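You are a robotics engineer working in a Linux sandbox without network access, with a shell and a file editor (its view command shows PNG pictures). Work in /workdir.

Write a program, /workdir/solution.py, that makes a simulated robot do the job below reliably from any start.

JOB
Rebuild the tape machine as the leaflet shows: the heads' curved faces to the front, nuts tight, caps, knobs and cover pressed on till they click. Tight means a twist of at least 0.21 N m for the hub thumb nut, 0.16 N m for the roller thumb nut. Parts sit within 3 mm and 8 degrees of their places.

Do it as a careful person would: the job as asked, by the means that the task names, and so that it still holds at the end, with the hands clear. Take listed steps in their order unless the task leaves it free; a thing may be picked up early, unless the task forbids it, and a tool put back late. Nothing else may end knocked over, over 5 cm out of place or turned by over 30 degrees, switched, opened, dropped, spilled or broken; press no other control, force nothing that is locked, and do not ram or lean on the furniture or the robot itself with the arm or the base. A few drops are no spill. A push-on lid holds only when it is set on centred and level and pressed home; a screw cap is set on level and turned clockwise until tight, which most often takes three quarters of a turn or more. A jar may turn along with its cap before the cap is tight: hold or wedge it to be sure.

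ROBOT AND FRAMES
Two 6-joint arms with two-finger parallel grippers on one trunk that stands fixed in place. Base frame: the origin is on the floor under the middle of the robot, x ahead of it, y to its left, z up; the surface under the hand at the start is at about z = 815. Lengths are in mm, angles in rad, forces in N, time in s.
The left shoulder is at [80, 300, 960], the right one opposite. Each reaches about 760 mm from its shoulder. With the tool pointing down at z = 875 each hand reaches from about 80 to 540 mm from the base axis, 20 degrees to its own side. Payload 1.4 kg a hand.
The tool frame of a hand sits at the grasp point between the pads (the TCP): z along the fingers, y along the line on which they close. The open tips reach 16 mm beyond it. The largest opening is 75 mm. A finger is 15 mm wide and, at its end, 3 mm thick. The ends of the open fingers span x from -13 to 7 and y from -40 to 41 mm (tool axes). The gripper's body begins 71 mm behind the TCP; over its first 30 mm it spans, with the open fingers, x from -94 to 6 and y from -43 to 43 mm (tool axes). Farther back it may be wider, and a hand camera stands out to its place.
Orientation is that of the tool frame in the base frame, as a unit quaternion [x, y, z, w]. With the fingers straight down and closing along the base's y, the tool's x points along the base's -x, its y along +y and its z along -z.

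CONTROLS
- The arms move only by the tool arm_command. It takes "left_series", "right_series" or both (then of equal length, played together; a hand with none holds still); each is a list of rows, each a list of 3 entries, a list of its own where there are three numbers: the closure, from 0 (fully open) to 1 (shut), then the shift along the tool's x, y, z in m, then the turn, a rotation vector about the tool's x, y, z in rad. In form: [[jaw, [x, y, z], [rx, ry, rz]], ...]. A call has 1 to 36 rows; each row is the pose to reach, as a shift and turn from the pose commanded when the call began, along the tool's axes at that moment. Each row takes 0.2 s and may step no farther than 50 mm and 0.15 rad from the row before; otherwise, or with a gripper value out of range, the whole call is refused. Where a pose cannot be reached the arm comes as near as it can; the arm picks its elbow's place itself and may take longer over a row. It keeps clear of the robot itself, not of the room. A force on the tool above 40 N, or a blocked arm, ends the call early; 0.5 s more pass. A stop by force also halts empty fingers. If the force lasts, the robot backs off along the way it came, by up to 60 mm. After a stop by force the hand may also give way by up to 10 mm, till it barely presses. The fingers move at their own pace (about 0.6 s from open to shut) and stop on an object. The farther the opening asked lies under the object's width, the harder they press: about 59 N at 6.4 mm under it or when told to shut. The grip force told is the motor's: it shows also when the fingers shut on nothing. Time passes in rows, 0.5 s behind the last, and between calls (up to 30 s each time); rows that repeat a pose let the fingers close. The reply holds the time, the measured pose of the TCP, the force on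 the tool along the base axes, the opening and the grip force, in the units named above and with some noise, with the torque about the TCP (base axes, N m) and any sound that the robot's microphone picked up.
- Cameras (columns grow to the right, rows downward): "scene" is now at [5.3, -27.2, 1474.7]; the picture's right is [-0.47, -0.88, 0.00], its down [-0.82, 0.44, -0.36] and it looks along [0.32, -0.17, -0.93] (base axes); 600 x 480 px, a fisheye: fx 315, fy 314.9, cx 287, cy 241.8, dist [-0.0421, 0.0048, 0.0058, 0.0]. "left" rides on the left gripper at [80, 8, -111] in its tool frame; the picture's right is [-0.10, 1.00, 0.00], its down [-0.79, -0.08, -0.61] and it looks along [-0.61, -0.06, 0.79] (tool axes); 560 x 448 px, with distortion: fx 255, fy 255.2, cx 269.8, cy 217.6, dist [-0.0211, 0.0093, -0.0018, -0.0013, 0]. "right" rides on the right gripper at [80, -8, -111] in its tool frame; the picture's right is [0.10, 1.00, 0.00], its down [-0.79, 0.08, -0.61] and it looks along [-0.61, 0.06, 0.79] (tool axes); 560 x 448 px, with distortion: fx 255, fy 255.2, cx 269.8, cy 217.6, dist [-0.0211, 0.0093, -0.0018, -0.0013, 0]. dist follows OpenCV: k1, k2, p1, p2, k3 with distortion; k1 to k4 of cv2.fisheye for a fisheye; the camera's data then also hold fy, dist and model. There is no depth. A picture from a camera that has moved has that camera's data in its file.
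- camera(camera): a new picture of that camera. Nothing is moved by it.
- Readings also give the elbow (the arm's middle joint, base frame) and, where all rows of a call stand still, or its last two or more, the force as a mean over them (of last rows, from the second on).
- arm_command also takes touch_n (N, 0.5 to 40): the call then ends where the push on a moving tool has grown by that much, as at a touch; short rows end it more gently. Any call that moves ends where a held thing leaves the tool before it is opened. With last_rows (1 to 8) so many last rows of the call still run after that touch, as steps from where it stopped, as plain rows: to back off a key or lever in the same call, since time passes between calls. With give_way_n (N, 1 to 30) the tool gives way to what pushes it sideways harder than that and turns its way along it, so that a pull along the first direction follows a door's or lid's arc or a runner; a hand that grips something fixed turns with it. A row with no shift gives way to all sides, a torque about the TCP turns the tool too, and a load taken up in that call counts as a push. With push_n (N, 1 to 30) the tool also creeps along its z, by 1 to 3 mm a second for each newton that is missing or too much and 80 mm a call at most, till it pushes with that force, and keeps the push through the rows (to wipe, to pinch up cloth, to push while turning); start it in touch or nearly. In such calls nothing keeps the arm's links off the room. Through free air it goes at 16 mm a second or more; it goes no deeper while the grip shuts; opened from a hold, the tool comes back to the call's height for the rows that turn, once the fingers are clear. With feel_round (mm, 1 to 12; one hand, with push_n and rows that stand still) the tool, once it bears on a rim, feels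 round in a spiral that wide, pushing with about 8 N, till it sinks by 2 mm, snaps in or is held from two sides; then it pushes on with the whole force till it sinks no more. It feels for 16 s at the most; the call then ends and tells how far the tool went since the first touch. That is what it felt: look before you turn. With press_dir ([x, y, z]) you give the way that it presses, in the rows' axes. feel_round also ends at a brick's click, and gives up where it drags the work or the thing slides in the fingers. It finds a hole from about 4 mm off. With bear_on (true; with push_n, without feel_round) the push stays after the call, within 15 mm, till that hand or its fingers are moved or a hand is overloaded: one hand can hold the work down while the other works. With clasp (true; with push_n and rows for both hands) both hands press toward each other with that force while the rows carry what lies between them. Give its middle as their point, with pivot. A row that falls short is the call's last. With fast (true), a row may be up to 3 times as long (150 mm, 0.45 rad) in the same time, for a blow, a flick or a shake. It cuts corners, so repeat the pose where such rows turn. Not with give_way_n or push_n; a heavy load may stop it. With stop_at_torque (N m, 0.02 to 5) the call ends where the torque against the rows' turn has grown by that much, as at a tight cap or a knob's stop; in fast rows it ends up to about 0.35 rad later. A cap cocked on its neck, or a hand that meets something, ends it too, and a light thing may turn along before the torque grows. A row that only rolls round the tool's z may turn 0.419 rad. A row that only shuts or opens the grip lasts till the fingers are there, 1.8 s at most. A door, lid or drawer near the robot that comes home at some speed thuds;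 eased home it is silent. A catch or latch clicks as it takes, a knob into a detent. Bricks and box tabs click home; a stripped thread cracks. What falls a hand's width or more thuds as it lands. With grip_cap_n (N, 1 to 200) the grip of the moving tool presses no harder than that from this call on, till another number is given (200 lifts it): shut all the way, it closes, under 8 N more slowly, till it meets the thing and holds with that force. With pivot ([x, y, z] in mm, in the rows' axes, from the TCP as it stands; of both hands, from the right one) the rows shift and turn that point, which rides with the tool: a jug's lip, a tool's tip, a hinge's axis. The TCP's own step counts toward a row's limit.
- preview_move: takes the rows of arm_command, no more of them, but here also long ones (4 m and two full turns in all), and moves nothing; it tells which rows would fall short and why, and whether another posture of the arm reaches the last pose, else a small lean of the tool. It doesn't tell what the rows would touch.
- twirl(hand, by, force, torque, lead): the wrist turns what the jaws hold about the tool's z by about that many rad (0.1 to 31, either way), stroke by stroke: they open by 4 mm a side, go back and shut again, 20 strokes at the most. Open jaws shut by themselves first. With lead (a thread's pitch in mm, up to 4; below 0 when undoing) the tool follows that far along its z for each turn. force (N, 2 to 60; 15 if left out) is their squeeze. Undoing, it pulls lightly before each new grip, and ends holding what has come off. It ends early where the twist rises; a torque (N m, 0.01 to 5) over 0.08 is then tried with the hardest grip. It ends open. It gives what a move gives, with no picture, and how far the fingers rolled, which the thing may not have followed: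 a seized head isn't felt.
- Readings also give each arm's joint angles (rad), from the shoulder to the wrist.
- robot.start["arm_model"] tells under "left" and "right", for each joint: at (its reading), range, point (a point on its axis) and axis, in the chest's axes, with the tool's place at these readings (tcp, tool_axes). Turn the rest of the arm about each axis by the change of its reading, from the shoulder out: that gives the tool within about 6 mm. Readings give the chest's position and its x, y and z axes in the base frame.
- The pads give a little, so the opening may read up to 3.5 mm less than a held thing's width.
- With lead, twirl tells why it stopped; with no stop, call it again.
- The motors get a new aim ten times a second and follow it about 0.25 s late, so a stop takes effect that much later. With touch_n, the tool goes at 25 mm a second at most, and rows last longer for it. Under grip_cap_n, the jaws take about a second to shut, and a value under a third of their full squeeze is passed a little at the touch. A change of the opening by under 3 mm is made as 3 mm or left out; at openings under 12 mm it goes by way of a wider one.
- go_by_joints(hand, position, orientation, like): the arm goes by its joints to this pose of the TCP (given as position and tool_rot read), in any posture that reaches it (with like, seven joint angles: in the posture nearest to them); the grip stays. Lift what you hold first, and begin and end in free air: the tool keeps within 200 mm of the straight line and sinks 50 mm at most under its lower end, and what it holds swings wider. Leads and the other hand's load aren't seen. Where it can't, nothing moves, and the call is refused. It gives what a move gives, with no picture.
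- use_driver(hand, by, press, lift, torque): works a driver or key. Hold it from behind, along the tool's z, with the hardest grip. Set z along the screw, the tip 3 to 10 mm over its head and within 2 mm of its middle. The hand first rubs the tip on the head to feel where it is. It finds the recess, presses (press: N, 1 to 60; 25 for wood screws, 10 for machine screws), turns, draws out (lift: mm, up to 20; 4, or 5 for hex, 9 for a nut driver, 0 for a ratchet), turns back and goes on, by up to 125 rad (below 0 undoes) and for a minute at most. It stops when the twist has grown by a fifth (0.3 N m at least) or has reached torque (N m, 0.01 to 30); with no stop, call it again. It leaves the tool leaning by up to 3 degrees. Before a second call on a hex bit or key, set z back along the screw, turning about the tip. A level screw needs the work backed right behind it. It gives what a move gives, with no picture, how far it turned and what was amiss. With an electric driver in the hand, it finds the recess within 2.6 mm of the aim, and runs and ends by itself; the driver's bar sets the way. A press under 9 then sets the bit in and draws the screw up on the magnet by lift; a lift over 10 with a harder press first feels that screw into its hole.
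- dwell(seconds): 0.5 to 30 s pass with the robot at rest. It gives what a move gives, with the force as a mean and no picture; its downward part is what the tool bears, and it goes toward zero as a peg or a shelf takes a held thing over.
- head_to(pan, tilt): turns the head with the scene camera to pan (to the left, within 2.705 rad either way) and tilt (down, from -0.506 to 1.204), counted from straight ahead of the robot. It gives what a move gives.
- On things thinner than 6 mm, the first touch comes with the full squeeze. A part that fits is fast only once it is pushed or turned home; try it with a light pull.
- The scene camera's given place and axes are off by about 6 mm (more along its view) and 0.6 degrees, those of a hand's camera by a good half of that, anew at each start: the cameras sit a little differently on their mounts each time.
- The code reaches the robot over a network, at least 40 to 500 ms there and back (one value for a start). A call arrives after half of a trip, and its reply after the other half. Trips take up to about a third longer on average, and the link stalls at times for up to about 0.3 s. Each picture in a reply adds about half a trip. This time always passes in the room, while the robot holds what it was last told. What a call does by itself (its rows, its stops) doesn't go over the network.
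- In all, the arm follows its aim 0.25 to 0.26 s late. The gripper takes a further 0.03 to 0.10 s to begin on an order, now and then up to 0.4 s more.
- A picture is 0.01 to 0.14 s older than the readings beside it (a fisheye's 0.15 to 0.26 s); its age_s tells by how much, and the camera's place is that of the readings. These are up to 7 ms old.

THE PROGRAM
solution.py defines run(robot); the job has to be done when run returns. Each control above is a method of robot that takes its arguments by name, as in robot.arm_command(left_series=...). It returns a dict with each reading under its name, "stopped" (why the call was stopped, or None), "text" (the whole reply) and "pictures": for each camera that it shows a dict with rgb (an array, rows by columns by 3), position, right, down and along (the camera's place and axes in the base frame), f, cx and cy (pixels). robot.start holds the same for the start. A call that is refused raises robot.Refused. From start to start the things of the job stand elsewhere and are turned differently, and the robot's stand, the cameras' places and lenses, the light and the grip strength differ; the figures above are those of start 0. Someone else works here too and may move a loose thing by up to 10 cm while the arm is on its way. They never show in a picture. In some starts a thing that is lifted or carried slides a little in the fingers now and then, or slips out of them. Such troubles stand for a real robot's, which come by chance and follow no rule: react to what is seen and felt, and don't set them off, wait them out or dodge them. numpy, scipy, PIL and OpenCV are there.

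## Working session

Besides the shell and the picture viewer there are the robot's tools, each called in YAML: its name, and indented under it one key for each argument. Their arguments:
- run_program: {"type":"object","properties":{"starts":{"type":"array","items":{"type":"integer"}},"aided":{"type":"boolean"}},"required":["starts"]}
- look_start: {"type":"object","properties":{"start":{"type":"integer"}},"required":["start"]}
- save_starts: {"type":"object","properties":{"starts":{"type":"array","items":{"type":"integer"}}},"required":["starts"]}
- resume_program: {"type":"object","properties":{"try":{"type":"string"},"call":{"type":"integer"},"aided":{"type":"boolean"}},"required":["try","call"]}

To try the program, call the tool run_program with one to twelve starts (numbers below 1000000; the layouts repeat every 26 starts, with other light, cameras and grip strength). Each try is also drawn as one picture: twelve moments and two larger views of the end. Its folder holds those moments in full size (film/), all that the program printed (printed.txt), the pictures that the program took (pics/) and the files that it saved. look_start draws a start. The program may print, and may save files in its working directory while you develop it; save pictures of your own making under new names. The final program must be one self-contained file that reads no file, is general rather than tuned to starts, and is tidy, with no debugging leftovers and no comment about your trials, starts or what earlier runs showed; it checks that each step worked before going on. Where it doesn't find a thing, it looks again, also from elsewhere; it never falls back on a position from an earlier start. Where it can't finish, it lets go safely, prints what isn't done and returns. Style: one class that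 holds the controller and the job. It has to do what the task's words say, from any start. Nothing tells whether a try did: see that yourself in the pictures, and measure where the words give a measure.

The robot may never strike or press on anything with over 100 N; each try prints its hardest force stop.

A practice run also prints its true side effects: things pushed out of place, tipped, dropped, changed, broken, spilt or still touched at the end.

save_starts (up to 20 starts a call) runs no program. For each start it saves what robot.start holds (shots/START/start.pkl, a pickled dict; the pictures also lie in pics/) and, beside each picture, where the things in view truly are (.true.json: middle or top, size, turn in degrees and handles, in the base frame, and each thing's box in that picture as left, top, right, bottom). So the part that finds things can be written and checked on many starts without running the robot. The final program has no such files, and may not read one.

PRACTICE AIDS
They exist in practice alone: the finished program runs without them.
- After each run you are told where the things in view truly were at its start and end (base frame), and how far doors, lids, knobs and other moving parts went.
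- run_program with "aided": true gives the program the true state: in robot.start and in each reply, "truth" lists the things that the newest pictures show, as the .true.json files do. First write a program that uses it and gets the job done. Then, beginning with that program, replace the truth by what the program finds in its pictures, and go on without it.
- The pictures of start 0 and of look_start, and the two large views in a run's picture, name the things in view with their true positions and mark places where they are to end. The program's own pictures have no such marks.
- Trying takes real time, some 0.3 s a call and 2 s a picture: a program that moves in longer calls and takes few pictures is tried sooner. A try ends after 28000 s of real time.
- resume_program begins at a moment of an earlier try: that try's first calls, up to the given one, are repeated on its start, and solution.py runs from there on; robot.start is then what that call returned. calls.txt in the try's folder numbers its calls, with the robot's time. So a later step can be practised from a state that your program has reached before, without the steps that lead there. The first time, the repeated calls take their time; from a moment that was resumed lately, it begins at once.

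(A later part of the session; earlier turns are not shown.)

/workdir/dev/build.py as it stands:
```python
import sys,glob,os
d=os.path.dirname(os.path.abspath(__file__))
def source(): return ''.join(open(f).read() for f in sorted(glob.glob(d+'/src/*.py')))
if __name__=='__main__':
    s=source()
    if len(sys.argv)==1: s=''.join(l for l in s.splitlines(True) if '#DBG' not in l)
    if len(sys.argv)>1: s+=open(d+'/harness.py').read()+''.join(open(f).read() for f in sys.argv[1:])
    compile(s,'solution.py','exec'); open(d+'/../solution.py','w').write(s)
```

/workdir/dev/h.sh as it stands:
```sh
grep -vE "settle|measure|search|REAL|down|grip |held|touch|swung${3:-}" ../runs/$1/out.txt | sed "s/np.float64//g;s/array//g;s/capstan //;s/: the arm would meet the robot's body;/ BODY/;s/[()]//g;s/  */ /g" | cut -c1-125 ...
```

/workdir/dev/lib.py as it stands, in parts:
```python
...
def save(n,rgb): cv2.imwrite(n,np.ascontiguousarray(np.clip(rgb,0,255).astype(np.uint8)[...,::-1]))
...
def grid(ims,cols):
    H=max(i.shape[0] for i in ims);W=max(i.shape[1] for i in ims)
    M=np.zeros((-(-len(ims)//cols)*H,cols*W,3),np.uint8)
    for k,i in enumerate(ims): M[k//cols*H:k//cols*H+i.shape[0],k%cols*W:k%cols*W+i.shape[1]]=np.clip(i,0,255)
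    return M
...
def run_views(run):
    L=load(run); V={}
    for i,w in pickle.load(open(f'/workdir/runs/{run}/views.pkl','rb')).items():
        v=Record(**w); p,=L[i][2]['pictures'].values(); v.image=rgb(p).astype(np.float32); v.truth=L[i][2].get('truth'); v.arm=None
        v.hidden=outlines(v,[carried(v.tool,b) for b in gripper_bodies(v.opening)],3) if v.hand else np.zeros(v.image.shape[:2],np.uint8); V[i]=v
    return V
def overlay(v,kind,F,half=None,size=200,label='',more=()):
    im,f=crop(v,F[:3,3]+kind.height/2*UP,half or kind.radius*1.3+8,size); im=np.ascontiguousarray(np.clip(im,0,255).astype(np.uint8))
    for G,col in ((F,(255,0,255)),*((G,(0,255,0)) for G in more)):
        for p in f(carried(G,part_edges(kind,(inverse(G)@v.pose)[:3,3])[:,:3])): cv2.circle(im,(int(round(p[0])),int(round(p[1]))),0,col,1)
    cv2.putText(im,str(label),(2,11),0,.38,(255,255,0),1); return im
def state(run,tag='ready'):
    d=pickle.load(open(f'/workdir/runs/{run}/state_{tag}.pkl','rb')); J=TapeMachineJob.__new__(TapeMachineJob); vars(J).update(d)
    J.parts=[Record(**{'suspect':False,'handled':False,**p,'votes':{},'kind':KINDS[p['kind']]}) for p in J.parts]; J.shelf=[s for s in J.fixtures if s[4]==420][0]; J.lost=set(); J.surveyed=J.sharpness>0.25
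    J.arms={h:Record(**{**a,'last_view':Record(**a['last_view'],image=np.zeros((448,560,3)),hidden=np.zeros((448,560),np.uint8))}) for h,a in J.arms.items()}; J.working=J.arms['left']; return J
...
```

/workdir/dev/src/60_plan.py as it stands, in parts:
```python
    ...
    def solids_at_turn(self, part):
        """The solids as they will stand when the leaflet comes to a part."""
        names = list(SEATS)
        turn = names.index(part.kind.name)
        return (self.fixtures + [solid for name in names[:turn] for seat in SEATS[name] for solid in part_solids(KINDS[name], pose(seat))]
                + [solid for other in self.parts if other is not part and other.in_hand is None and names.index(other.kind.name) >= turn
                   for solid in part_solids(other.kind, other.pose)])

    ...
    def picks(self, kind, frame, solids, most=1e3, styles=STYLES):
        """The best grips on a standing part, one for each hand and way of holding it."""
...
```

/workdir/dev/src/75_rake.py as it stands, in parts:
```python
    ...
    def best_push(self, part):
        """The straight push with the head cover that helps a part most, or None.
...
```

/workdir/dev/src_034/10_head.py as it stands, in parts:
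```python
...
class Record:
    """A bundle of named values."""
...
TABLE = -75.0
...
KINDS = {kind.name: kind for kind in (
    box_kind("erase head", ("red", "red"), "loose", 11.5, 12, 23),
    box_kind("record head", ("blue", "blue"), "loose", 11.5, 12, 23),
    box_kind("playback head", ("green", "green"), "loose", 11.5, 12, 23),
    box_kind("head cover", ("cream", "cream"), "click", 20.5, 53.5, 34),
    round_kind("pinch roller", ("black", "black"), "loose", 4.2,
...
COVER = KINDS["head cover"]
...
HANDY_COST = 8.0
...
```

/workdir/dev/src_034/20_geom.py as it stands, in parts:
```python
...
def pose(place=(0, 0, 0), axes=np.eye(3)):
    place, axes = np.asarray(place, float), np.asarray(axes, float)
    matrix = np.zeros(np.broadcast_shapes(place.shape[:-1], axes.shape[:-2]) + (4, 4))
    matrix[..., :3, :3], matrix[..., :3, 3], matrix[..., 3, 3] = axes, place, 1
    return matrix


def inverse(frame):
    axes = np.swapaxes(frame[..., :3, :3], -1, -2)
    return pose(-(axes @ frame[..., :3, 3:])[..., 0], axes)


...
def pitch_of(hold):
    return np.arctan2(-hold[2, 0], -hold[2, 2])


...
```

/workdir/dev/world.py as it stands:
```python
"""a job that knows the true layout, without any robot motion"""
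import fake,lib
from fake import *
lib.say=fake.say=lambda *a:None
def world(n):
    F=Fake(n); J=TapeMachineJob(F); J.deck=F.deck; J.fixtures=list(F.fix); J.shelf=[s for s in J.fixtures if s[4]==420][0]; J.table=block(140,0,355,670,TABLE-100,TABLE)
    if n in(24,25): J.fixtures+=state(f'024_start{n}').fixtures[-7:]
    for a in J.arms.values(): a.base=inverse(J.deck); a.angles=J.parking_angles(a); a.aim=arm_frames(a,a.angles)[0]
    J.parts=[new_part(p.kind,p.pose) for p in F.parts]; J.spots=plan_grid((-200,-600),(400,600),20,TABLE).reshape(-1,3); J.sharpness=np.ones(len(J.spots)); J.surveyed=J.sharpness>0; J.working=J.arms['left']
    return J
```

run_program:
  starts: [236,262,288,212,213,214,215,216,217,218,219,225]
  aided: true

```text
start 236: the program ran to its end; ended at 2611 s after 550 calls; force stops 0; side effects: none; picture: runs/036_start236/film.png
truly, at the start (base frame, mm): reel table middle [512.0, -80.0, 747.0], turned 25.0 degrees; hub adaptor middle [409.0, 302.0, 753.0], turned 154.0 degrees; guide roller middle [184.0, 133.0, 750.0], turned 154.0 degrees; reel table middle [513.0, -222.0, 747.0], turned 64.0 degrees; hub adaptor middle [439.0, -400.0, 753.0], turned 98.0 degrees; guide roller middle [520.0, -556.0, 750.0], turned 4.0 degrees; erase head middle [206.0, 190.0, 751.0], turned -122.0 degrees; record head middle [261.0, 203.0, 751.0], turned -64.0 degrees; playback head middle [294.0, 93.0, 751.0], turned -122.0 degrees; capstan sleeve middle [169.0, 14.0, 752.0], turned -9.0 degrees; pinch roller middle [273.0, -637.0, 750.0], turned -13.0 degrees; hub thumb nut middle [415.0, 149.0, 748.0], turned -79.0 degrees; roller cap middle [281.0, 298.0, 747.0], turned -102.0 degrees; level knob middle [193.0, 236.0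, 750.0], turned 103.0 degrees; hub thumb nut middle [296.0, -446.0, 748.0], turned -86.0 degrees; roller cap middle [381.0, -536.0, 747.0], turned -86.0 degrees
truly, at the end (base frame, mm): reel table middle [512.0, -80.0, 747.0], turned 25.0 degrees; hub adaptor middle [409.0, 302.0, 753.0], turned 154.0 degrees; guide roller middle [319.0, 231.0, 750.0], turned 140.0 degrees; reel table middle [513.0, -222.0, 747.0], turned 64.0 degrees; hub adaptor middle [439.0, -400.0, 753.0], turned 98.0 degrees; guide roller middle [520.0, -556.0, 750.0], turned 4.0 degrees; erase head middle [282.0, -94.0, 831.0], turned -90.0 degrees; record head middle [282.0, -129.0, 831.0], turned -89.0 degrees; playback head middle [282.0, -162.0, 831.0], turned -91.0 degrees; capstan sleeve middle [169.0, 14.0, 752.0], turned -9.0 degrees; pinch roller middle [259.0, -222.0, 825.0], turned 68.0 degrees; hub thumb nut middle [415.0, 149.0, 748.0], turned -79.0 degrees; roller cap middle [281.0, 298.0, 747.0], turned -102.0 degrees; level knob middle [193.0, 236.0, 750.0], turned 103.0 degrees; hub thumb nut middle [296.0, -446.0, 748.0], turned -86.0 degrees; roller cap middle [381.0, -536.0, 747.0], turned -86.0 degrees

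start 262: the program ran to its end; ended at 1511 s after 546 calls; force stops 0; side effects: none; picture: runs/036_start262/film.png
truly, at the start (base frame, mm): reel table middle [512.0, -80.0, 747.0], turned 25.0 degrees; hub adaptor middle [409.0, 302.0, 753.0], turned 154.0 degrees; guide roller middle [184.0, 133.0, 750.0], turned 154.0 degrees; reel table middle [513.0, -222.0, 747.0], turned 64.0 degrees; hub adaptor middle [439.0, -400.0, 753.0], turned 98.0 degrees; guide roller middle [520.0, -556.0, 750.0], turned 4.0 degrees; erase head middle [206.0, 190.0, 751.0], turned -122.0 degrees; record head middle [261.0, 203.0, 751.0], turned -64.0 degrees; playback head middle [294.0, 93.0, 751.0], turned -122.0 degrees; capstan sleeve middle [169.0, 14.0, 752.0], turned -9.0 degrees; pinch roller middle [273.0, -637.0, 750.0], turned -13.0 degrees; hub thumb nut middle [415.0, 149.0, 748.0], turned -79.0 degrees; roller cap middle [281.0, 298.0, 747.0], turned -102.0 degrees; level knob middle [193.0, 236.0, 750.0], turned 103.0 degrees; hub thumb nut middle [296.0, -446.0, 748.0], turned -86.0 degrees; roller cap middle [381.0, -536.0, 747.0], turned -86.0 degrees
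truly, at the end (base frame, mm): reel table middle [380.0, -13.0, 822.0], turned 62.0 degrees; hub adaptor middle [380.0, -13.0, 842.0], turned 109.0 degrees; guide roller middle [280.0, 27.0, 825.0], turned 102.0 degrees; reel table middle [380.0, -243.0, 822.0], turned 64.0 degrees; hub adaptor middle [380.0, -243.0, 842.0], turned 128.0 degrees; guide roller middle [280.0, -283.0, 825.0], turned 42.0 degrees; capstan sleeve middle [297.0, -216.0, 827.0], turned 167.0 degrees; pinch roller middle [259.0, -222.0, 825.0], turned 69.0 degrees; hub thumb nut middle [380.0, -13.0, 863.0], turned -108.0 degrees; roller cap middle [280.0, 27.0, 843.0], turned -157.0 degrees; level knob middle [227.0, -3.0, 827.0], turned 96.0 degrees; hub thumb nut middle [380.0, -243.0, 863.0], turned -47.0 degrees; roller cap middle [280.0, -283.0, 843.0], turned -41.0 degrees; level knob middle [227.0, -58.0, 827.0], turned -22.0 degrees; head cover middle [285.0, -128.0, 832.0], turned 90.0 degrees; roller thumb nut middle [259.0, -222.0, 843.0], turned -162.0 degrees

start 288: the program ran to its end; ended at 1399 s after 544 calls; force stops 0; side effects: none; picture: runs/036_start288/film.png
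truly, at the start (base frame, mm): reel table middle [512.0, -80.0, 747.0], turned 25.0 degrees; hub adaptor middle [409.0, 302.0, 753.0], turned 154.0 degrees; guide roller middle [184.0, 133.0, 750.0], turned 154.0 degrees; reel table middle [513.0, -222.0, 747.0], turned 64.0 degrees; hub adaptor middle [439.0, -400.0, 753.0], turned 98.0 degrees; guide roller middle [520.0, -556.0, 750.0], turned 4.0 degrees; erase head middle [206.0, 190.0, 751.0], turned -122.0 degrees; record head middle [261.0, 203.0, 751.0], turned -64.0 degrees; playback head middle [294.0, 93.0, 751.0], turned -122.0 degrees; capstan sleeve middle [169.0, 14.0, 752.0], turned -9.0 degrees; hub thumb nut middle [415.0, 149.0, 748.0], turned -79.0 degrees; roller cap middle [281.0, 298.0, 747.0], turned -102.0 degrees; level knob middle [193.0, 236.0, 750.0], turned 103.0 degrees; hub thumb nut middle [296.0, -446.0, 748.0], turned -86.0 degrees; roller cap middle [381.0, -536.0, 747.0], turned -86.0 degrees; level knob middle [375.0, -396.0, 750.0], turned -98.0 degrees
truly, at the end (base frame, mm): reel table middle [380.0, -13.0, 822.0], turned 78.0 degrees; hub adaptor middle [380.0, -13.0, 842.0], turned 109.0 degrees; guide roller middle [280.0, 27.0, 825.0], turned 100.0 degrees; reel table middle [380.0, -243.0, 822.0], turned 70.0 degrees; hub adaptor middle [380.0, -243.0, 842.0], turned 128.0 degrees; guide roller middle [280.0, -283.0, 825.0], turned 42.0 degrees; pinch roller middle [259.0, -222.0, 825.0], turned 64.0 degrees; hub thumb nut middle [380.0, -13.0, 863.0], turned -107.0 degrees; roller cap middle [280.0, 27.0, 843.0], turned -156.0 degrees; level knob middle [227.0, -3.0, 827.0], turned 104.0 degrees; hub thumb nut middle [380.0, -243.0, 863.0], turned -45.0 degrees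; roller cap middle [280.0, -283.0, 843.0], turned -41.0 degrees; level knob middle [227.0, -58.0, 827.0], turned -22.0 degrees; head cover middle [285.0, -128.0, 832.0], turned 90.0 degrees; roller thumb nut middle [259.0, -222.0, 843.0], turned 155.0 degrees; tape machine deck record key middle [199.0, -269.0, 785.0], slid to -0.0 (shut 0.0, open 2.0)
truly, parts that move: tape machine deck record key slides from 0 (shut) to 2 (open) mm: -0 at the start, -0 to -0 on the way, -0 at the end

start 212: the program ran to its end; ended at 1486 s after 560 calls; force stops 0; side effects: none; picture: runs/036_start212/film.png
truly, at the start (base frame, mm): reel table middle [722.0, 329.0, 747.0], turned -82.0 degrees; hub adaptor middle [618.0, 501.0, 753.0], turned 119.0 degrees; guide roller middle [314.0, 125.0, 750.0], turned -7.0 degrees; reel table middle [583.0, -178.0, 747.0], turned -176.0 degrees; hub adaptor middle [510.0, -289.0, 753.0], turned 66.0 degrees; guide roller middle [300.0, -31.0, 750.0], turned 100.0 degrees; erase head middle [435.0, 377.0, 751.0], turned -74.0 degrees; record head middle [308.0, 350.0, 751.0], turned -115.0 degrees; playback head middle [413.0, 324.0, 751.0], turned -112.0 degrees; capstan sleeve middle [597.0, 341.0, 752.0], turned 1.0 degrees; pinch roller middle [639.0, -286.0, 750.0], turned -150.0 degrees; hub thumb nut middle [535.0, 347.0, 748.0], turned 39.0 degrees; roller cap middle [354.0, 400.0, 747.0], turned -22.0 degrees; level knob middle [375.0, 444.0, 750.0], turned -68.0 degrees; hub thumb nut middle [385.0, -145.0, 748.0], turned -121.0 degrees; roller cap middle [390.0, -347.0, 747.0], turned 151.0 degrees
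truly, at the end (base frame, mm): reel table middle [530.0, 187.0, 822.0], turned -84.0 degrees; hub adaptor middle [530.0, 187.0, 842.0], turned 81.0 degrees; guide roller middle [430.0, 227.0, 825.0], turned 70.0 degrees; reel table middle [530.0, -43.0, 822.0], turned 139.0 degrees; hub adaptor middle [530.0, -43.0, 842.0], turned 95.0 degrees; guide roller middle [430.0, -83.0, 825.0], turned -5.0 degrees; capstan sleeve middle [447.0, -16.0, 827.0], turned -22.0 degrees; pinch roller middle [409.0, -22.0, 825.0], turned -104.0 degrees; hub thumb nut middle [530.0, 187.0, 863.0], turned 7.0 degrees; roller cap middle [430.0, 227.0, 843.0], turned -52.0 degrees; level knob middle [377.0, 197.0, 827.0], turned -106.0 degrees; hub thumb nut middle [530.0, -43.0, 863.0], turned -127.0 degrees; roller cap middle [430.0, -83.0, 843.0], turned -170.0 degrees; level knob middle [377.0, 142.0, 827.0], turned -13.0 degrees; head cover middle [435.0, 72.0, 832.0], turned -90.0 degrees; roller thumb nut middle [409.0, -22.0, 843.0], turned -53.0 degrees

start 213: the program ran to its end; ended at 2601 s after 722 calls; force stops 1, the hardest at 40 N; side effects: tm knob is still touched; picture: runs/036_start213/film.png
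truly, at the start (base frame, mm): reel table middle [568.0, 401.0, 747.0], turned -30.0 degrees; hub adaptor middle [268.0, 631.0, 753.0], turned 153.0 degrees; guide roller middle [471.0, 645.0, 750.0], turned -2.0 degrees; reel table middle [548.0, -230.0, 747.0], turned 47.0 degrees; hub adaptor middle [270.0, 50.0, 753.0], turned 11.0 degrees; erase head middle [358.0, 484.0, 751.0], turned -103.0 degrees; record head middle [246.0, 303.0, 751.0], turned -150.0 degrees; playback head middle [308.0, 390.0, 751.0], turned -105.0 degrees; capstan sleeve middle [290.0, 560.0, 752.0], turned -124.0 degrees; pinch roller middle [446.0, -302.0, 750.0], turned 168.0 degrees; hub thumb nut middle [456.0, 393.0, 748.0], turned -100.0 degrees; level knob middle [422.0, 544.0, 750.0], turned -30.0 degrees; hub thumb nut middle [515.0, -105.0, 748.0], turned -83.0 degrees; roller cap middle [445.0, -228.0, 747.0], turned 136.0 degrees; level knob middle [370.0, -246.0, 750.0], turned -73.0 degrees; head cover middle [267.0, -148.0, 757.0], turned 41.0 degrees
truly, at the end (base frame, mm): reel table middle [480.0, 287.0, 822.0], turned -52.0 degrees; hub adaptor middle [480.0, 287.0, 842.0], turned 92.0 degrees; guide roller middle [380.0, 327.0, 825.0], turned -39.0 degrees; reel table middle [480.0, 57.0, 822.0], turned 84.0 degrees; hub adaptor middle [480.0, 57.0, 842.0], turned -95.0 degrees; erase head middle [383.0, 207.0, 831.0], turned -93.0 degrees; capstan sleeve middle [397.0, 84.0, 827.0], turned 177.0 degrees; pinch roller middle [359.0, 78.0, 825.0], turned -138.0 degrees; hub thumb nut middle [480.0, 287.0, 863.0], turned 70.0 degrees; roller cap middle [544.0, 481.0, 747.0], turned -94.0 degrees; level knob middle [327.0, 297.0, 828.0], turned -68.0 degrees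; hub thumb nut middle [480.0, 57.0, 863.0], turned -69.0 degrees; roller cap middle [445.0, -228.0, 747.0], turned 136.0 degrees; level knob middle [370.0, -246.0, 750.0], turned -73.0 degrees; head cover middle [385.0, 172.0, 832.0], turned -90.0 degrees; roller thumb nut middle [359.0, 78.0, 843.0], turned -90.0 degrees
FAILED guide roller a guide roller could not be fitted

start 214: the program ran to its end; ended at 1260 s after 494 calls; force stops 0; side effects: none; picture: runs/036_start214/film.png
truly, at the start (base frame, mm): reel table middle [382.0, 550.0, 747.0], turned 102.0 degrees; hub adaptor middle [491.0, 333.0, 753.0], turned 11.0 degrees; guide roller middle [473.0, 419.0, 750.0], turned 137.0 degrees; reel table middle [227.0, -393.0, 747.0], turned -157.0 degrees; hub adaptor middle [582.0, -369.0, 753.0], turned -22.0 degrees; guide roller middle [562.0, -289.0, 750.0], turned 170.0 degrees; erase head middle [252.0, 345.0, 751.0], turned -102.0 degrees; record head middle [222.0, 195.0, 751.0], turned -98.0 degrees; playback head middle [250.0, 265.0, 751.0], turned -75.0 degrees; capstan sleeve middle [528.0, 270.0, 752.0], turned 118.0 degrees; hub thumb nut middle [337.0, 254.0, 748.0], turned -69.0 degrees; roller cap middle [419.0, 325.0, 747.0], turned 8.0 degrees; level knob middle [288.0, 422.0, 750.0], turned -66.0 degrees; hub thumb nut middle [288.0, -238.0, 748.0], turned -2.0 degrees; roller cap middle [301.0, -339.0, 747.0], turned -101.0 degrees; level knob middle [371.0, -313.0, 750.0], turned 39.0 degrees
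truly, at the end (base frame, mm): reel table middle [430.0, 137.0, 822.0], turned 35.0 degrees; hub adaptor middle [430.0, 137.0, 842.0], turned -18.0 degrees; guide roller middle [330.0, 177.0, 825.0], turned 91.0 degrees; reel table middle [429.0, -93.0, 822.0], turned -165.0 degrees; hub adaptor middle [430.0, -93.0, 842.0], turned 15.0 degrees; guide roller middle [330.0, -133.0, 825.0], turned -162.0 degrees; erase head middle [333.0, 56.0, 831.0], turned -90.0 degrees; capstan sleeve middle [347.0, -66.0, 827.0], turned 103.0 degrees; pinch roller middle [309.0, -72.0, 825.0], turned 16.0 degrees; hub thumb nut middle [430.0, 137.0, 863.0], turned 144.0 degrees; roller cap middle [330.0, 177.0, 843.0], turned -21.0 degrees; level knob middle [277.0, 147.0, 827.0], turned -133.0 degrees; hub thumb nut middle [430.0, -93.0, 863.0], turned 23.0 degrees; roller cap middle [330.0, -133.0, 843.0], turned -64.0 degrees; level knob middle [277.0, 92.0, 827.0], turned 99.0 degrees; head cover middle [335.0, 22.0, 832.0], turned 90.0 degrees

start 215: the program ran to its end; ended at 1256 s after 492 calls; force stops 0; side effects: none; picture: runs/036_start215/film.png
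truly, at the start (base frame, mm): reel table middle [413.0, 434.0, 747.0], turned -91.0 degrees; hub adaptor middle [345.0, 336.0, 753.0], turned 177.0 degrees; guide roller middle [532.0, 297.0, 750.0], turned -1.0 degrees; reel table middle [668.0, -305.0, 747.0], turned -50.0 degrees; hub adaptor middle [672.0, -218.0, 753.0], turned 98.0 degrees; guide roller middle [326.0, -65.0, 750.0], turned 95.0 degrees; erase head middle [435.0, 286.0, 751.0], turned -165.0 degrees; record head middle [378.0, 274.0, 751.0], turned -56.0 degrees; playback head middle [302.0, 107.0, 751.0], turned -120.0 degrees; capstan sleeve middle [554.0, 449.0, 752.0], turned -89.0 degrees; pinch roller middle [476.0, -543.0, 750.0], turned -11.0 degrees; hub thumb nut middle [568.0, 246.0, 748.0], turned -162.0 degrees; roller cap middle [615.0, 352.0, 747.0], turned -83.0 degrees; level knob middle [503.0, 250.0, 750.0], turned -67.0 degrees; hub thumb nut middle [419.0, -255.0, 748.0], turned -68.0 degrees; roller cap middle [343.0, -489.0, 747.0], turned -128.0 degrees
truly, at the end (base frame, mm): reel table middle [530.0, 87.0, 822.0], turned -136.0 degrees; hub adaptor middle [530.0, 87.0, 842.0], turned 152.0 degrees; guide roller middle [430.0, 127.0, 825.0], turned -16.0 degrees; reel table middle [530.0, -143.0, 822.0], turned -28.0 degrees; hub adaptor middle [530.0, -143.0, 842.0], turned 105.0 degrees; guide roller middle [430.0, -183.0, 825.0], turned 41.0 degrees; erase head middle [433.0, 6.0, 831.0], turned -90.0 degrees; pinch roller middle [409.0, -122.0, 825.0], turned 48.0 degrees; hub thumb nut middle [530.0, 87.0, 863.0], turned 163.0 degrees; roller cap middle [430.0, 127.0, 843.0], turned -121.0 degrees; level knob middle [377.0, 97.0, 827.0], turned -98.0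 degrees; hub thumb nut middle [530.0, -143.0, 863.0], turned 100.0 degrees; roller cap middle [430.0, -183.0, 843.0], turned -77.0 degrees; level knob middle [377.0, 42.0, 827.0], turned -60.0 degrees; head cover middle [435.0, -28.0, 832.0], turned -90.0 degrees; roller thumb nut middle [409.0, -122.0, 843.0], turned 4.0 degrees

start 216: the program ran to its end; ended at 1231 s after 457 calls; force stops 0; side effects: none; picture: runs/036_start216/film.png
truly, at the start (base frame, mm): reel table middle [309.0, 92.0, 747.0], turned 175.0 degrees; hub adaptor middle [591.0, 278.0, 753.0], turned 30.0 degrees; guide roller middle [681.0, 339.0, 750.0], turned -161.0 degrees; reel table middle [637.0, -298.0, 747.0], turned 12.0 degrees; hub adaptor middle [567.0, -398.0, 753.0], turned -90.0 degrees; guide roller middle [319.0, -51.0, 750.0], turned -74.0 degrees; erase head middle [421.0, 329.0, 751.0], turned 130.0 degrees; record head middle [330.0, 306.0, 751.0], turned -109.0 degrees; playback head middle [403.0, 270.0, 751.0], turned -115.0 degrees; capstan sleeve middle [598.0, 346.0, 752.0], turned -44.0 degrees; pinch roller middle [345.0, -393.0, 750.0], turned -45.0 degrees; hub thumb nut middle [488.0, 338.0, 748.0], turned -112.0 degrees; roller cap middle [596.0, 442.0, 747.0], turned -66.0 degrees; level knob middle [345.0, 409.0, 750.0], turned 150.0 degrees; hub thumb nut middle [473.0, -202.0, 748.0], turned -65.0 degrees; roller cap middle [452.0, -313.0, 747.0], turned 160.0 degrees
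truly, at the end (base frame, mm): reel table middle [530.0, 137.0, 822.0], turned 48.0 degrees; hub adaptor middle [530.0, 136.0, 842.0], turned 30.0 degrees; guide roller middle [430.0, 177.0, 825.0], turned 176.0 degrees; reel table middle [530.0, -93.0, 822.0], turned 35.0 degrees; hub adaptor middle [530.0, -93.0, 842.0], turned -53.0 degrees; guide roller middle [430.0, -133.0, 825.0], turned 99.0 degrees; capstan sleeve middle [447.0, -66.0, 827.0], turned -68.0 degrees; pinch roller middle [409.0, -72.0, 825.0], turned 8.0 degrees; hub thumb nut middle [530.0, 137.0, 863.0], turned -151.0 degrees; roller cap middle [430.0, 177.0, 843.0], turned -96.0 degrees; level knob middle [377.0, 147.0, 827.0], turned 105.0 degrees; hub thumb nut middle [530.0, -93.0, 863.0], turned -88.0 degrees; roller cap middle [430.0, -133.0, 843.0], turned -172.0 degrees; level knob middle [377.0, 92.0, 827.0], turned -13.0 degrees; head cover middle [435.0, 22.0, 832.0], turned -90.0 degrees; roller thumb nut middle [409.0, -72.0, 843.0], turned -67.0 degrees

start 217: the program ran to its end; ended at 2254 s after 878 calls; force stops 0; side effects: none; picture: runs/036_start217/film.png
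truly, at the start (base frame, mm): reel table middle [492.0, 503.0, 747.0], turned -26.0 degrees; hub adaptor middle [635.0, 248.0, 753.0], turned 143.0 degrees; hub adaptor middle [419.0, -561.0, 753.0], turned 176.0 degrees; guide roller middle [729.0, -244.0, 750.0], turned 28.0 degrees; erase head middle [533.0, 321.0, 751.0], turned 77.0 degrees; record head middle [379.0, 218.0, 751.0], turned -71.0 degrees; playback head middle [446.0, 206.0, 751.0], turned -69.0 degrees; capstan sleeve middle [367.0, 136.0, 752.0], turned -43.0 degrees; pinch roller middle [581.0, -488.0, 750.0], turned -163.0 degrees; hub thumb nut middle [433.0, 273.0, 748.0], turned 122.0 degrees; roller cap middle [633.0, 372.0, 747.0], turned -165.0 degrees; level knob middle [385.0, 363.0, 750.0], turned -148.0 degrees; hub thumb nut middle [471.0, -271.0, 748.0], turned 29.0 degrees; roller cap middle [539.0, -350.0, 747.0], turned 90.0 degrees; level knob middle [461.0, -408.0, 750.0], turned -70.0 degrees; head cover middle [397.0, -384.0, 757.0], turned -90.0 degrees
truly, at the end (base frame, mm): reel table middle [580.0, 87.0, 822.0], turned -70.0 degrees; hub adaptor middle [580.0, 87.0, 842.0], turned 128.0 degrees; reel table middle [580.0, -143.0, 822.0], turned 84.0 degrees; hub adaptor middle [580.0, -143.0, 842.0], turned -131.0 degrees; guide roller middle [480.0, -183.0, 825.0], turned 42.0 degrees; capstan sleeve middle [497.0, -116.0, 827.0], turned -34.0 degrees; pinch roller middle [459.0, -122.0, 825.0], turned -126.0 degrees; hub thumb nut middle [580.0, 87.0, 863.0], turned 95.0 degrees; level knob middle [427.0, 97.0, 827.0], turned 174.0 degrees; hub thumb nut middle [580.0, -143.0, 863.0], turned -29.0 degrees; level knob middle [427.0, 42.0, 827.0], turned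 -10.0 degrees; head cover middle [485.0, -28.0, 832.0], turned -90.0 degrees; roller thumb nut middle [459.0, -122.0, 843.0], turned 9.0 degrees
truly, parts that move: tape machine deck rewind key slides from 0 (shut) to 2 (open) mm: -0 at the start, -0 to -0 on the way, -0 at the end; tape machine deck play key slides from 0 (shut) to 2 (open) mm: -0 at the start, -0 to -0 on the way, -0 at the end; tape machine deck stop key slides from 0 (shut) to 2 (open) mm: -0 at the start, -0 to -0 on the way, -0 at the end
FAILED guide roller a guide roller could not be fitted

start 218: the program ran to its end; ended at 1603 s after 567 calls; force stops 0; side effects: none; picture: runs/036_start218/film.png
truly, at the start (base frame, mm): reel table middle [476.0, 362.0, 747.0], turned 176.0 degrees; hub adaptor middle [502.0, 479.0, 753.0], turned 61.0 degrees; guide roller middle [320.0, 586.0, 750.0], turned -69.0 degrees; reel table middle [516.0, -294.0, 747.0], turned 92.0 degrees; hub adaptor middle [486.0, -182.0, 753.0], turned -170.0 degrees; guide roller middle [230.0, 61.0, 750.0], turned -57.0 degrees; erase head middle [299.0, 423.0, 751.0], turned -89.0 degrees; record head middle [230.0, 379.0, 751.0], turned -96.0 degrees; playback head middle [284.0, 353.0, 751.0], turned -56.0 degrees; capstan sleeve middle [374.0, 300.0, 752.0], turned -120.0 degrees; pinch roller middle [324.0, -402.0, 750.0], turned 70.0 degrees; hub thumb nut middle [331.0, 291.0, 748.0], turned -93.0 degrees; roller cap middle [413.0, 492.0, 747.0], turned 66.0 degrees; level knob middle [235.0, 459.0, 750.0], turned 169.0 degrees; hub thumb nut middle [370.0, -154.0, 748.0], turned -104.0 degrees; roller cap middle [476.0, -354.0, 747.0], turned -87.0 degrees
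truly, at the end (base frame, mm): reel table middle [430.0, 187.0, 822.0], turned 169.0 degrees; hub adaptor middle [430.0, 187.0, 842.0], turned 24.0 degrees; guide roller middle [330.0, 227.0, 825.0], turned -137.0 degrees; reel table middle [430.0, -43.0, 822.0], turned 130.0 degrees; hub adaptor middle [430.0, -43.0, 842.0], turned -94.0 degrees; guide roller middle [330.0, -83.0, 825.0], turned -3.0 degrees; capstan sleeve middle [347.0, -16.0, 827.0], turned -172.0 degrees; pinch roller middle [309.0, -22.0, 825.0], turned 130.0 degrees; hub thumb nut middle [430.0, 187.0, 863.0], turned 86.0 degrees; roller cap middle [330.0, 227.0, 843.0], turned 21.0 degrees; level knob middle [277.0, 197.0, 827.0], turned 93.0 degrees; hub thumb nut middle [430.0, -43.0, 863.0], turned 70.0 degrees; roller cap middle [330.0, -83.0, 843.0], turned -41.0 degrees; level knob middle [277.0, 142.0, 827.0], turned 51.0 degrees; head cover middle [335.0, 72.0, 832.0], turned 90.0 degrees; roller thumb nut middle [309.0, -22.0, 843.0], turned 9.0 degrees

start 219: the program ran to its end; ended at 1455 s after 528 calls; force stops 0; side effects: none; picture: runs/036_start219/film.png
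truly, at the start (base frame, mm): reel table middle [609.0, 82.0, 747.0], turned -127.0 degrees; hub adaptor middle [507.0, 495.0, 753.0], turned 86.0 degrees; guide roller middle [615.0, 236.0, 750.0], turned 136.0 degrees; reel table middle [565.0, -336.0, 747.0], turned -137.0 degrees; hub adaptor middle [525.0, -466.0, 753.0], turned 99.0 degrees; guide roller middle [394.0, -468.0, 750.0], turned 0.0 degrees; erase head middle [305.0, 238.0, 751.0], turned -79.0 degrees; record head middle [394.0, 335.0, 751.0], turned -41.0 degrees; playback head middle [238.0, 250.0, 751.0], turned -89.0 degrees; capstan sleeve middle [329.0, 380.0, 752.0], turned 131.0 degrees; pinch roller middle [599.0, -34.0, 750.0], turned 171.0 degrees; hub thumb nut middle [360.0, 253.0, 748.0], turned -102.0 degrees; roller cap middle [517.0, 382.0, 747.0], turned -116.0 degrees; level knob middle [349.0, 302.0, 750.0], turned -85.0 degrees; hub thumb nut middle [420.0, -243.0, 748.0], turned -75.0 degrees; roller cap middle [377.0, -383.0, 747.0], turned 165.0 degrees
truly, at the end (base frame, mm): reel table middle [480.0, 137.0, 822.0], turned -152.0 degrees; hub adaptor middle [480.0, 137.0, 842.0], turned 41.0 degrees; guide roller middle [380.0, 177.0, 825.0], turned 121.0 degrees; reel table middle [480.0, -93.0, 822.0], turned -107.0 degrees; hub adaptor middle [480.0, -94.0, 842.0], turned 144.0 degrees; guide roller middle [380.0, -133.0, 825.0], turned 51.0 degrees; capstan sleeve middle [397.0, -66.0, 827.0], turned 100.0 degrees; pinch roller middle [359.0, -72.0, 825.0], turned -178.0 degrees; hub thumb nut middle [480.0, 137.0, 863.0], turned -104.0 degrees; roller cap middle [380.0, 177.0, 843.0], turned -145.0 degrees; level knob middle [327.0, 147.0, 827.0], turned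 -114.0 degrees; hub thumb nut middle [480.0, -93.0, 863.0], turned -67.0 degrees; roller cap middle [380.0, -133.0, 843.0], turned -157.0 degrees; level knob middle [327.0, 92.0, 827.0], turned 157.0 degrees; head cover middle [385.0, 22.0, 832.0], turned 90.0 degrees; roller thumb nut middle [359.0, -72.0, 843.0], turned 8.0 degrees

start 225: the program ran to its end; ended at 1383 s after 536 calls; force stops 0; side effects: none; picture: runs/036_start225/film.png
truly, at the start (base frame, mm): reel table middle [656.0, 255.0, 747.0], turned -16.0 degrees; hub adaptor middle [343.0, 573.0, 753.0], turned 75.0 degrees; guide roller middle [469.0, 640.0, 750.0], turned -107.0 degrees; reel table middle [615.0, -158.0, 747.0], turned 132.0 degrees; hub adaptor middle [347.0, -389.0, 753.0], turned 112.0 degrees; guide roller middle [656.0, -279.0, 750.0], turned 16.0 degrees; erase head middle [352.0, 447.0, 751.0], turned 14.0 degrees; record head middle [428.0, 465.0, 751.0], turned -109.0 degrees; playback head middle [399.0, 397.0, 751.0], turned -110.0 degrees; capstan sleeve middle [311.0, 326.0, 752.0], turned 117.0 degrees; pinch roller middle [591.0, -332.0, 750.0], turned -114.0 degrees; hub thumb nut middle [508.0, 406.0, 748.0], turned -72.0 degrees; roller cap middle [403.0, 522.0, 747.0], turned -79.0 degrees; level knob middle [307.0, 496.0, 750.0], turned -118.0 degrees; hub thumb nut middle [419.0, -158.0, 748.0], turned -90.0 degrees; roller cap middle [438.0, -268.0, 747.0], turned -107.0 degrees
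truly, at the end (base frame, mm): reel table middle [530.0, 237.0, 822.0], turned -45.0 degrees; hub adaptor middle [530.0, 237.0, 842.0], turned 23.0 degrees; guide roller middle [430.0, 277.0, 825.0], turned -145.0 degrees; reel table middle [530.0, 7.0, 822.0], turned 147.0 degrees; hub adaptor middle [530.0, 7.0, 842.0], turned 161.0 degrees; guide roller middle [430.0, -33.0, 825.0], turned 53.0 degrees; capstan sleeve middle [447.0, 34.0, 827.0], turned 132.0 degrees; pinch roller middle [409.0, 28.0, 825.0], turned -69.0 degrees; hub thumb nut middle [530.0, 237.0, 863.0], turned -100.0 degrees; roller cap middle [430.0, 277.0, 843.0], turned -113.0 degrees; level knob middle [377.0, 247.0, 827.0], turned -164.0 degrees; hub thumb nut middle [530.0, 7.0, 863.0], turned -95.0 degrees; roller cap middle [430.0, -33.0, 843.0], turned -77.0 degrees; level knob middle [377.0, 192.0, 827.0], turned -65.0 degrees; head cover middle [435.0, 122.0, 832.0], turned -91.0 degrees; roller thumb nut middle [409.0, 28.0, 843.0], turned -50.0 degrees
```

```bash
cd /workdir/dev; cp -r src src_036; cat > k.sh <<'E'
# compact events of a log: k.sh RUN from-pattern lines
awk "/$2/{f=1} f" ../runs/$1/out.txt | grep -E "^==|TROUBLE|FAILED|examine|panel|changed|READY${4:-}" | sed "s/np.float64//g;s/array//g;s/capstan //;s/[()]//g;s/  */ /g;s/guide roller/GR/g" | cut -c1-${5:-110} | awk '{k=$0; gsub(/[0-9.]+/,"",k); if(k==p){n++; if(n>1) next} else n=0; p=k; print}' | head -${3:-30}
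E
chmod +x k.sh; ./k.sh 036_start213 '== guide roller' 22; echo; ./k.sh 036_start217 '== guide roller' 22
```

```text
== GR 778.8 244 [ 48. 477.] True 'left', 0.4, 1.3, 'pitch', 0.4, ''
== GR 820.9 261 [138. -84.] True None
== push GR 829.7 263 [139. -85.] []
== push GR 829.7 263 [139. -85.] []
 TROUBLE 847.4 no hand could take hold of the GR
== GR 849.6 267 [139. -85.] True None
== push GR 855.4 269 [139. -88.] []
== push GR 855.4 269 [139. -88.] []
 TROUBLE 871.5 no hand could take hold of the GR
== GR 873.8 273 [139. -88.] True None
== push GR 879.1 275 [142. -88.] []
== push GR 879.1 275 [142. -88.] []
 TROUBLE 895.9 no hand could take hold of the GR
== GR 898.1 279 [142. -88.] True None
== push GR 916.2 284 [138. -80.] []
== push GR 916.2 284 [138. -80.] []
 TROUBLE 934.4 no hand could take hold of the GR
== GR 936.8 288 [138. -80.] True None
== push GR 942.3 290 [138. -80.] []
== push GR 942.3 290 [138. -80.] []
 TROUBLE 960.2 no hand could take hold of the GR
== GR 962.4 294 [138. -80.] True None

== GR 1056.1 417 [ 203. -214.] False 'right', 5.7, 8.2, 'pitch', 0.9, ''
== GR 1087.6 429 [-115. -280.] True 'right', 0.2, 1.1, 'pitch', 0.1, ''
== GR 1111.4 442 [152. -81.] True None
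== push GR 1118.6 444 [152. -82.] []
== push GR 1118.6 444 [152. -82.] []
 TROUBLE 1128.3 no hand could take hold of the GR
== GR 1129.8 448 [152. -82.] True None
== push GR 1146.8 453 [152. -82.] []
== push GR 1146.8 453 [152. -82.] []
 TROUBLE 1156.0 no hand could take hold of the GR
== GR 1157.5 457 [152. -82.] True None
== push GR 1161.2 459 [152. -82.] []
== push GR 1161.2 459 [152. -82.] []
 TROUBLE 1170.9 no hand could take hold of the GR
== GR 1172.4 463 [152. -82.] True None
== push GR 1188.1 468 [152. -82.] []
== push GR 1188.1 468 [152. -82.] []
 TROUBLE 1197.5 no hand could take hold of the GR
== GR 1199.0 472 [152. -82.] True None
== push GR 1202.4 474 [152. -81.] []
== push GR 1202.4 474 [152. -81.] []
 TROUBLE 1211.6 no hand could take hold of the GR
```

```bash
cd /workdir/dev; grep -h READY ../runs/036_start{213,217,236}/out.txt | sed "s/np.float64//g;s/array//g;s/[()]//g;s/  */ /g" | cut -c1-300; cat > t107.py <<'E'
from lib import *
ims=[]
for s,P,cs in ((213,(139,-85,-65),(262,266,270,283)),(217,(152,-82,-65),(443,447,452,458))):
    V=run_views(f'036_start{s}')
    for c in cs:
        c=min(V,key=lambda k:abs(k-c)); v=V[c]; im,f=overlay(v,KINDS['guide roller'],pose((*P[:2],TABLE)),60,240,f'{s}:{c}'),None; ims.append(im)
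    print(s,[ (t['name'],(inverse(state(f"036_start{s}").deck)@np.r_[t['middle'],1])[:3].round().tolist()) for t in v.truth if 'guide' in t['name']] if v.truth else None)
save('m.png',grid(ims,4))
E
OMP_NUM_THREADS=1 python3 t107.py 2>&1 | tail -3 | cut -c1-200
```

```text
READY 327.3 5 off roller cap 12; off level knob 13; MISS head cover[-157 -320]; MISS guide roller[140 6]; EXTRA guide roller[138 -84]; EXTRA head cover[ 39 299]
READY 637.3 9 MISS head cover[-127 -356]; MISS reel table[167 -43]; MISS guide roller[149 33]; EXTRA head cover[-117 -419]; EXTRA reel table[ 137 -282]; EXTRA guide roller[152 -80]
READY 1021.0 2 MISS guide roller[-140 261]; MISS roller thumb nut[ -82 -256]; MISS head cover[-141 -349]; EXTRA roller thumb nut[ 138 -339]; EXTRA guide roller[ -7 359]; EXTRA head cover[-176 -254]
    print(s,[ (t['name'],(inverse(state(f"036_start{s}").deck)@np.r_[t['middle'],1])[:3].round().tolist()) for t in v.truth if 'guide' in t['name']] if v.truth else None)
                                                                     ~^^^^^^^^^^
KeyError: 'middle'
```

View /workdir/dev/m.png

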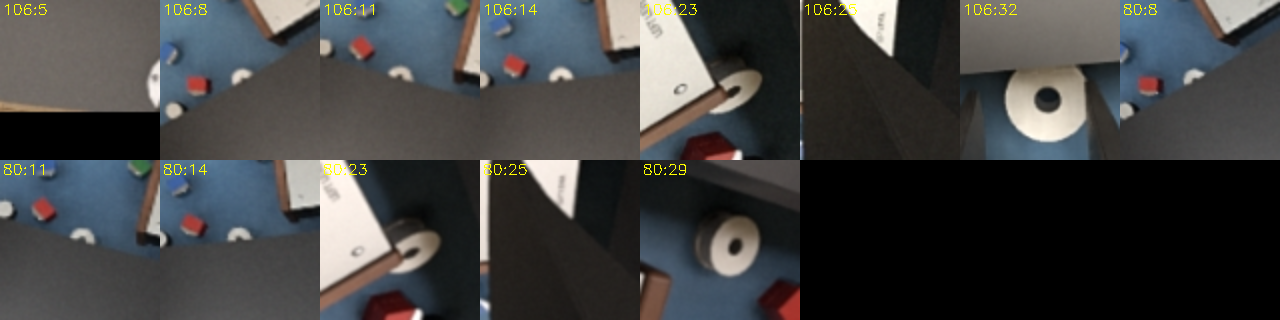

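```bash
cd /workdir/dev; ./h.sh 036_start213 200 '|lowered|pushed|peck|IN |home|height|turn|push [0-9]|arc' | grep -nE "push|rake|aside|now|TROUBLE|regrip|READY" | head -14 | cut -c1-130; echo; ./h.sh 036_start217 400 '|lowered|pushed|peck|IN |home|height|turn|push [0-9]|arc' | grep -E "guide|now|TROUBLE|READY" | head -12| cut -c1-130; echo; ./h.sh 036_start236 300 '|peck|IN |home|height|turn|push [0-9]|arc|lowered 27' | awk '{k=$0; gsub(/[0-9.]+/,"",k); if(k==p) next; p=k; print}' | head -34
```

```text
1:== aside guide roller 102.5 32 [141. 6.] 'left', 13.0, 14.6, [ 0., 280., -75.]
2:== push guide roller 126.9 36 [138. 5.] 'left', -0.62, False, [ 0., -1.], 90.0, 23, 6.1, [0.11, 0.12, 0.99]
3:== rake left 126.9 36 [-158. -318. -75.] inf
4:== aside head cover 126.9 36 [-158. -318.] 'right', 0.0, 0.8, [ -40., -280., -75.]
5:== push guide roller 164.5 47 [138. 5.] 'left', -0.62, False, [ 0., -1.], 90.0, 23, 6.1, [0.11, 0.12, 0.99]
6:== rake left 164.5 47 [ -41. -281. -75.] 0.7673837976771827
7:== push guide roller 183.9 51 [138. 5.] 'left', -0.62, False, [ 0., -1.], 90.0, 23, 6.1, [0.11, 0.12, 0.99]
8:== rake left 183.9 51 [ -99. -246. -75.] inf
9:== aside head cover 183.9 51 [ -99. -246.] 'left', 0.6, 1.7, [-60., 440., -75.]
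10:== push guide roller 220.8 61 [138. 5.] 'left', -0.62, False, [ 0., -1.], 90.0, 23, 6.1, [0.11, 0.12, 0.99]
11:== rake left 220.8 61 [-60. 441. -75.] 0.6357363662971534
12:== push guide roller 236.9 66 [138. 5.] 'left', -0.62, True, [ 0., -1.], 90.0, 39, 6.1, [0.11, 0.12, 0.99]
13: now True guide roller [138. -84.] T[0. 0. 0.] 0
14:== push guide roller 278.6 80 [138. -84.] None

== push guide roller 84.9 32 [147. 33.] 'left', -0.62, False, [0., 1.], 45.0, 18, 1.7, [0.11, 0.35, 0.93]
== push guide roller 120.2 44 [147. 33.] 'left', -0.62, False, [0., 1.], 45.0, 18, 1.7, [0.11, 0.35, 0.93]
== push guide roller 142.1 52 [147. 33.] 'left', -0.62, True, [0., 1.], 45.0, 30, 1.7, [0.11, 0.35, 0.93]
 now True guide roller [148. 75.] T[ 1. -1. 0.] 0
== push guide roller 165.5 61 [148. 75.] None
 now True reel table [ 200. -150.] T[ 2. -1. 0.] 0
 now True reel table [ 162. -175.] T[ 4. -1. 0.] 0
 now True reel table [ 162. -184.] T[ 3. -2. 0.] 0
 now True reel table [ 160. -194.] T[2. 1. 0.] 0
 now True reel table [ 137. -283.] T[1. 2. 0.] 0
== push guide roller 376.5 149 [149. 78.] 'left', -0.62, False, [ 0., -1.], 135, 5, 2.9, [-0. , 0.24, 0.97]
== push guide roller 403.9 161 [149. 78.] 'left', -0.62, False, [ 0., -1.], 135, 5, 2.9, [-0. , 0.24, 0.97]

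== aside guide roller 106.5 31 [-137. 262.] 'left', 0.4, 2.3, [ 0., 360., -75.]
== push sleeve 146.8 40 [-156. 142.] 'right', -1.25, False, [0., 1.], 135.0, 19, 1.4, [-0. , 0.12, 0.99]
== rake right 146.8 40 [-142. -343. -75.] 0.38245996844282937
 TROUBLE 589.5 no head cover was found
== push sleeve 800.6 228 [-156. 144.] 'right', -1.25, False, [0., 1.], 135.0, 18, 1.4, [-0. , 0.12, 0.99]
 examine 229 True head cover [0 0 1] [-176. -254. -75.] -0.1 55 69 
 examine 233 False head cover [0 0 1] [-176. -254. -75.] -0.1 56 72 
== aside roller thumb nut 833.1 234 [ -82. -256.] 'right', 0.0, 0.5, [ 140., -340., -75.]
== push head cover 871.2 244 [-176. -254.] False
== push sleeve 871.2 244 [-156. 144.] 'right', -1.25, False, [0., 1.], 135.0, 18, 1.0, [-0. , 0.12, 0.99]
== rake right 871.2 244 [-176. -254. -75.] inf
== aside head cover 871.2 244 [-176. -254.] None
 TROUBLE 871.2 no hand can take hold of the head cover
== push head cover 903.5 246 [-176. -254.] False
== push sleeve 903.5 246 [-156. 144.] 'right', -1.25, False, [0., 1.], 135.0, 18, 1.0, [-0. , 0.12, 0.99]
== rake right 903.5 246 [-176. -254. -75.] inf
== aside head cover 903.5 246 [-176. -254.] None
 TROUBLE 903.5 no hand can take hold of the head cover
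== push head cover 925.0 248 [-176. -254.] False
== push sleeve 925.0 248 [-156. 144.] 'right', -1.25, False, [0., 1.], 135.0, 18, 1.0, [-0. , 0.12, 0.99]
== rake right 925.0 248 [-176. -254. -75.] inf
== aside head cover 925.0 248 [-176. -254.] None
 TROUBLE 925.0 no hand can take hold of the head cover
== push head cover 945.8 250 [-176. -254.] False
== push sleeve 945.8 250 [-156. 144.] 'right', -1.25, False, [0., 1.], 135.0, 18, 1.0, [-0. , 0.12, 0.99]
== rake right 945.8 250 [-176. -254. -75.] inf
== aside head cover 945.8 250 [-176. -254.] None
 TROUBLE 945.8 no hand can take hold of the head cover
== push head cover 970.5 252 [-176. -254.] False
== push sleeve 970.5 252 [-156. 144.] 'right', -1.25, False, [0., 1.], 135.0, 18, 1.0, [-0. , 0.12, 0.99]
== rake right 970.5 252 [-176. -254. -75.] inf
== aside head cover 970.5 252 [-176. -254.] None
 TROUBLE 970.5 no hand can take hold of the head cover
== push head cover 994.7 254 [-176. -254.] False
```

```bash
cd /workdir/dev
cat > t108.py <<'E'
"""greedy rake sequences offline: t108.py layout:run ... (run gives the arms' calibration)"""
from world import *
import sys,time,lib
def trial(n,run,seed):
    rng=np.random.default_rng(seed); J=world(n); S=lib.state(run)
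    for h,a in J.arms.items(): a.errors=S.arms[h].errors
    for p in J.parts: p.pose=pose((*rng.normal(0,1.2,2),0))@p.pose
    held=None; out=[]; t=time.time()
    for _ in range(22):
        parts=[p for p in J.parts if not p.handy and p.kind is not COVER and p.failures<2]
        for p in parts: p.handy=bool(J.picks(p.kind,p.pose,J.solids_at_turn(p),HANDY_COST))
        p=min((p for p in parts if not p.handy),key=lambda p:p.failures,default=None)
        if not p: break
        b=J.best_push(p); tag=f"{p.kind.name[:5]}{p.pose[:2,3].round().astype(int).tolist()}"
        if not b: p.failures+=1; out.append(tag+'-'); continue
        for a in J.arms.values(): a.load=None
        b.arm.load=Record(in_hand=inverse(b.hold),kind=COVER)
        out.append(f"{tag}{b.arm.hand[0]}{pitch_of(b.hold):.1f}"+'~'*bool(getattr(b,'skew',0)))
        p.pose=pose(b.way*b.length+(*rng.normal(0,1.5,2),0))@p.pose; p.failures=0
    left=[(p.kind.name[:5],p.pose[:2,3].round().astype(int).tolist(),[round(float(k.cost)) for k in J.picks(p.kind,p.pose,J.solids_at_turn(p))[:1]]) for p in J.parts if not p.handy and p.kind is not COVER]
    print(n,run[-3:],seed,f'{time.time()-t:.0f}s',' '.join(out).replace(', ',','),'LEFT %s'%left if left else 'ok',flush=True)
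for a in sys.argv[1:]:
    n,run,seeds=a.split(':')
    for seed in range(int(seeds)): trial(int(n),run,seed)
E
ls ../runs/*/state_ready.pkl | sed 's/.*runs.//;s/.state.*//' | grep -E "^03[1-6]" | tr '\n' ' '; echo
(OMP_NUM_THREADS=1 timeout 550 python3 t108.py 5:036_start213:4 > a.txt 2>&1 &  OMP_NUM_THREADS=1 timeout 550 python3 t108.py 9:036_start217:3 > b.txt 2>&1; wait); cut -c1-330 a.txt b.txt
```

```text
031_start102 031_start103 031_start54 031_start79 031_start80 031_start81 031_start83 031_start87 031_start88 031_start89 031_start90 031_start99 032_start106 032_start132 032_start2 032_start28 032_start54 032_start80 033_start106 033_start2 033_start28 033_start80 035_start10 035_start106 035_start132 035_start2 035_start210 035_start28 035_start54 035_start6 035_start80 036_start212 036_start213 036_start214 036_start215 036_start216 036_start217 036_start218 036_start219 036_start225 036_start236 036_start262 036_start288 
5 213 0 31s guide[138,3]l-0.6 guide[139,-85]l-1.0 ok
5 213 1 34s guide[138,1]l-0.6 guide[139,91]- guide[139,91]- LEFT [('guide', [139, 91], [18])]
5 213 2 26s guide[139,4]l-1.0 guide[149,93]l-1.0 ok
5 213 3 30s guide[136,4]l-0.6 guide[134,92]- guide[134,92]- LEFT [('guide', [134, 92], [])]
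9 217 0 23s reel [166,-46]r-0.6 reel [183,-162]r-0.6 reel [159,-199]r-0.6 guide[147,30]r-0.6 guide[163,-90]r-0.6 ok
9 217 1 23s reel [167,-45]r-0.6 reel [183,-164]r-0.6 reel [157,-183]r-0.6 guide[147,28]r-0.6 guide[163,-91]r-0.6 ok
9 217 2 22s reel [166,-46]r-0.6 reel [180,-165]r-0.6 reel [158,-202]r-0.6 guide[148,31]r-0.6 guide[163,-86]r-0.6 ok
```

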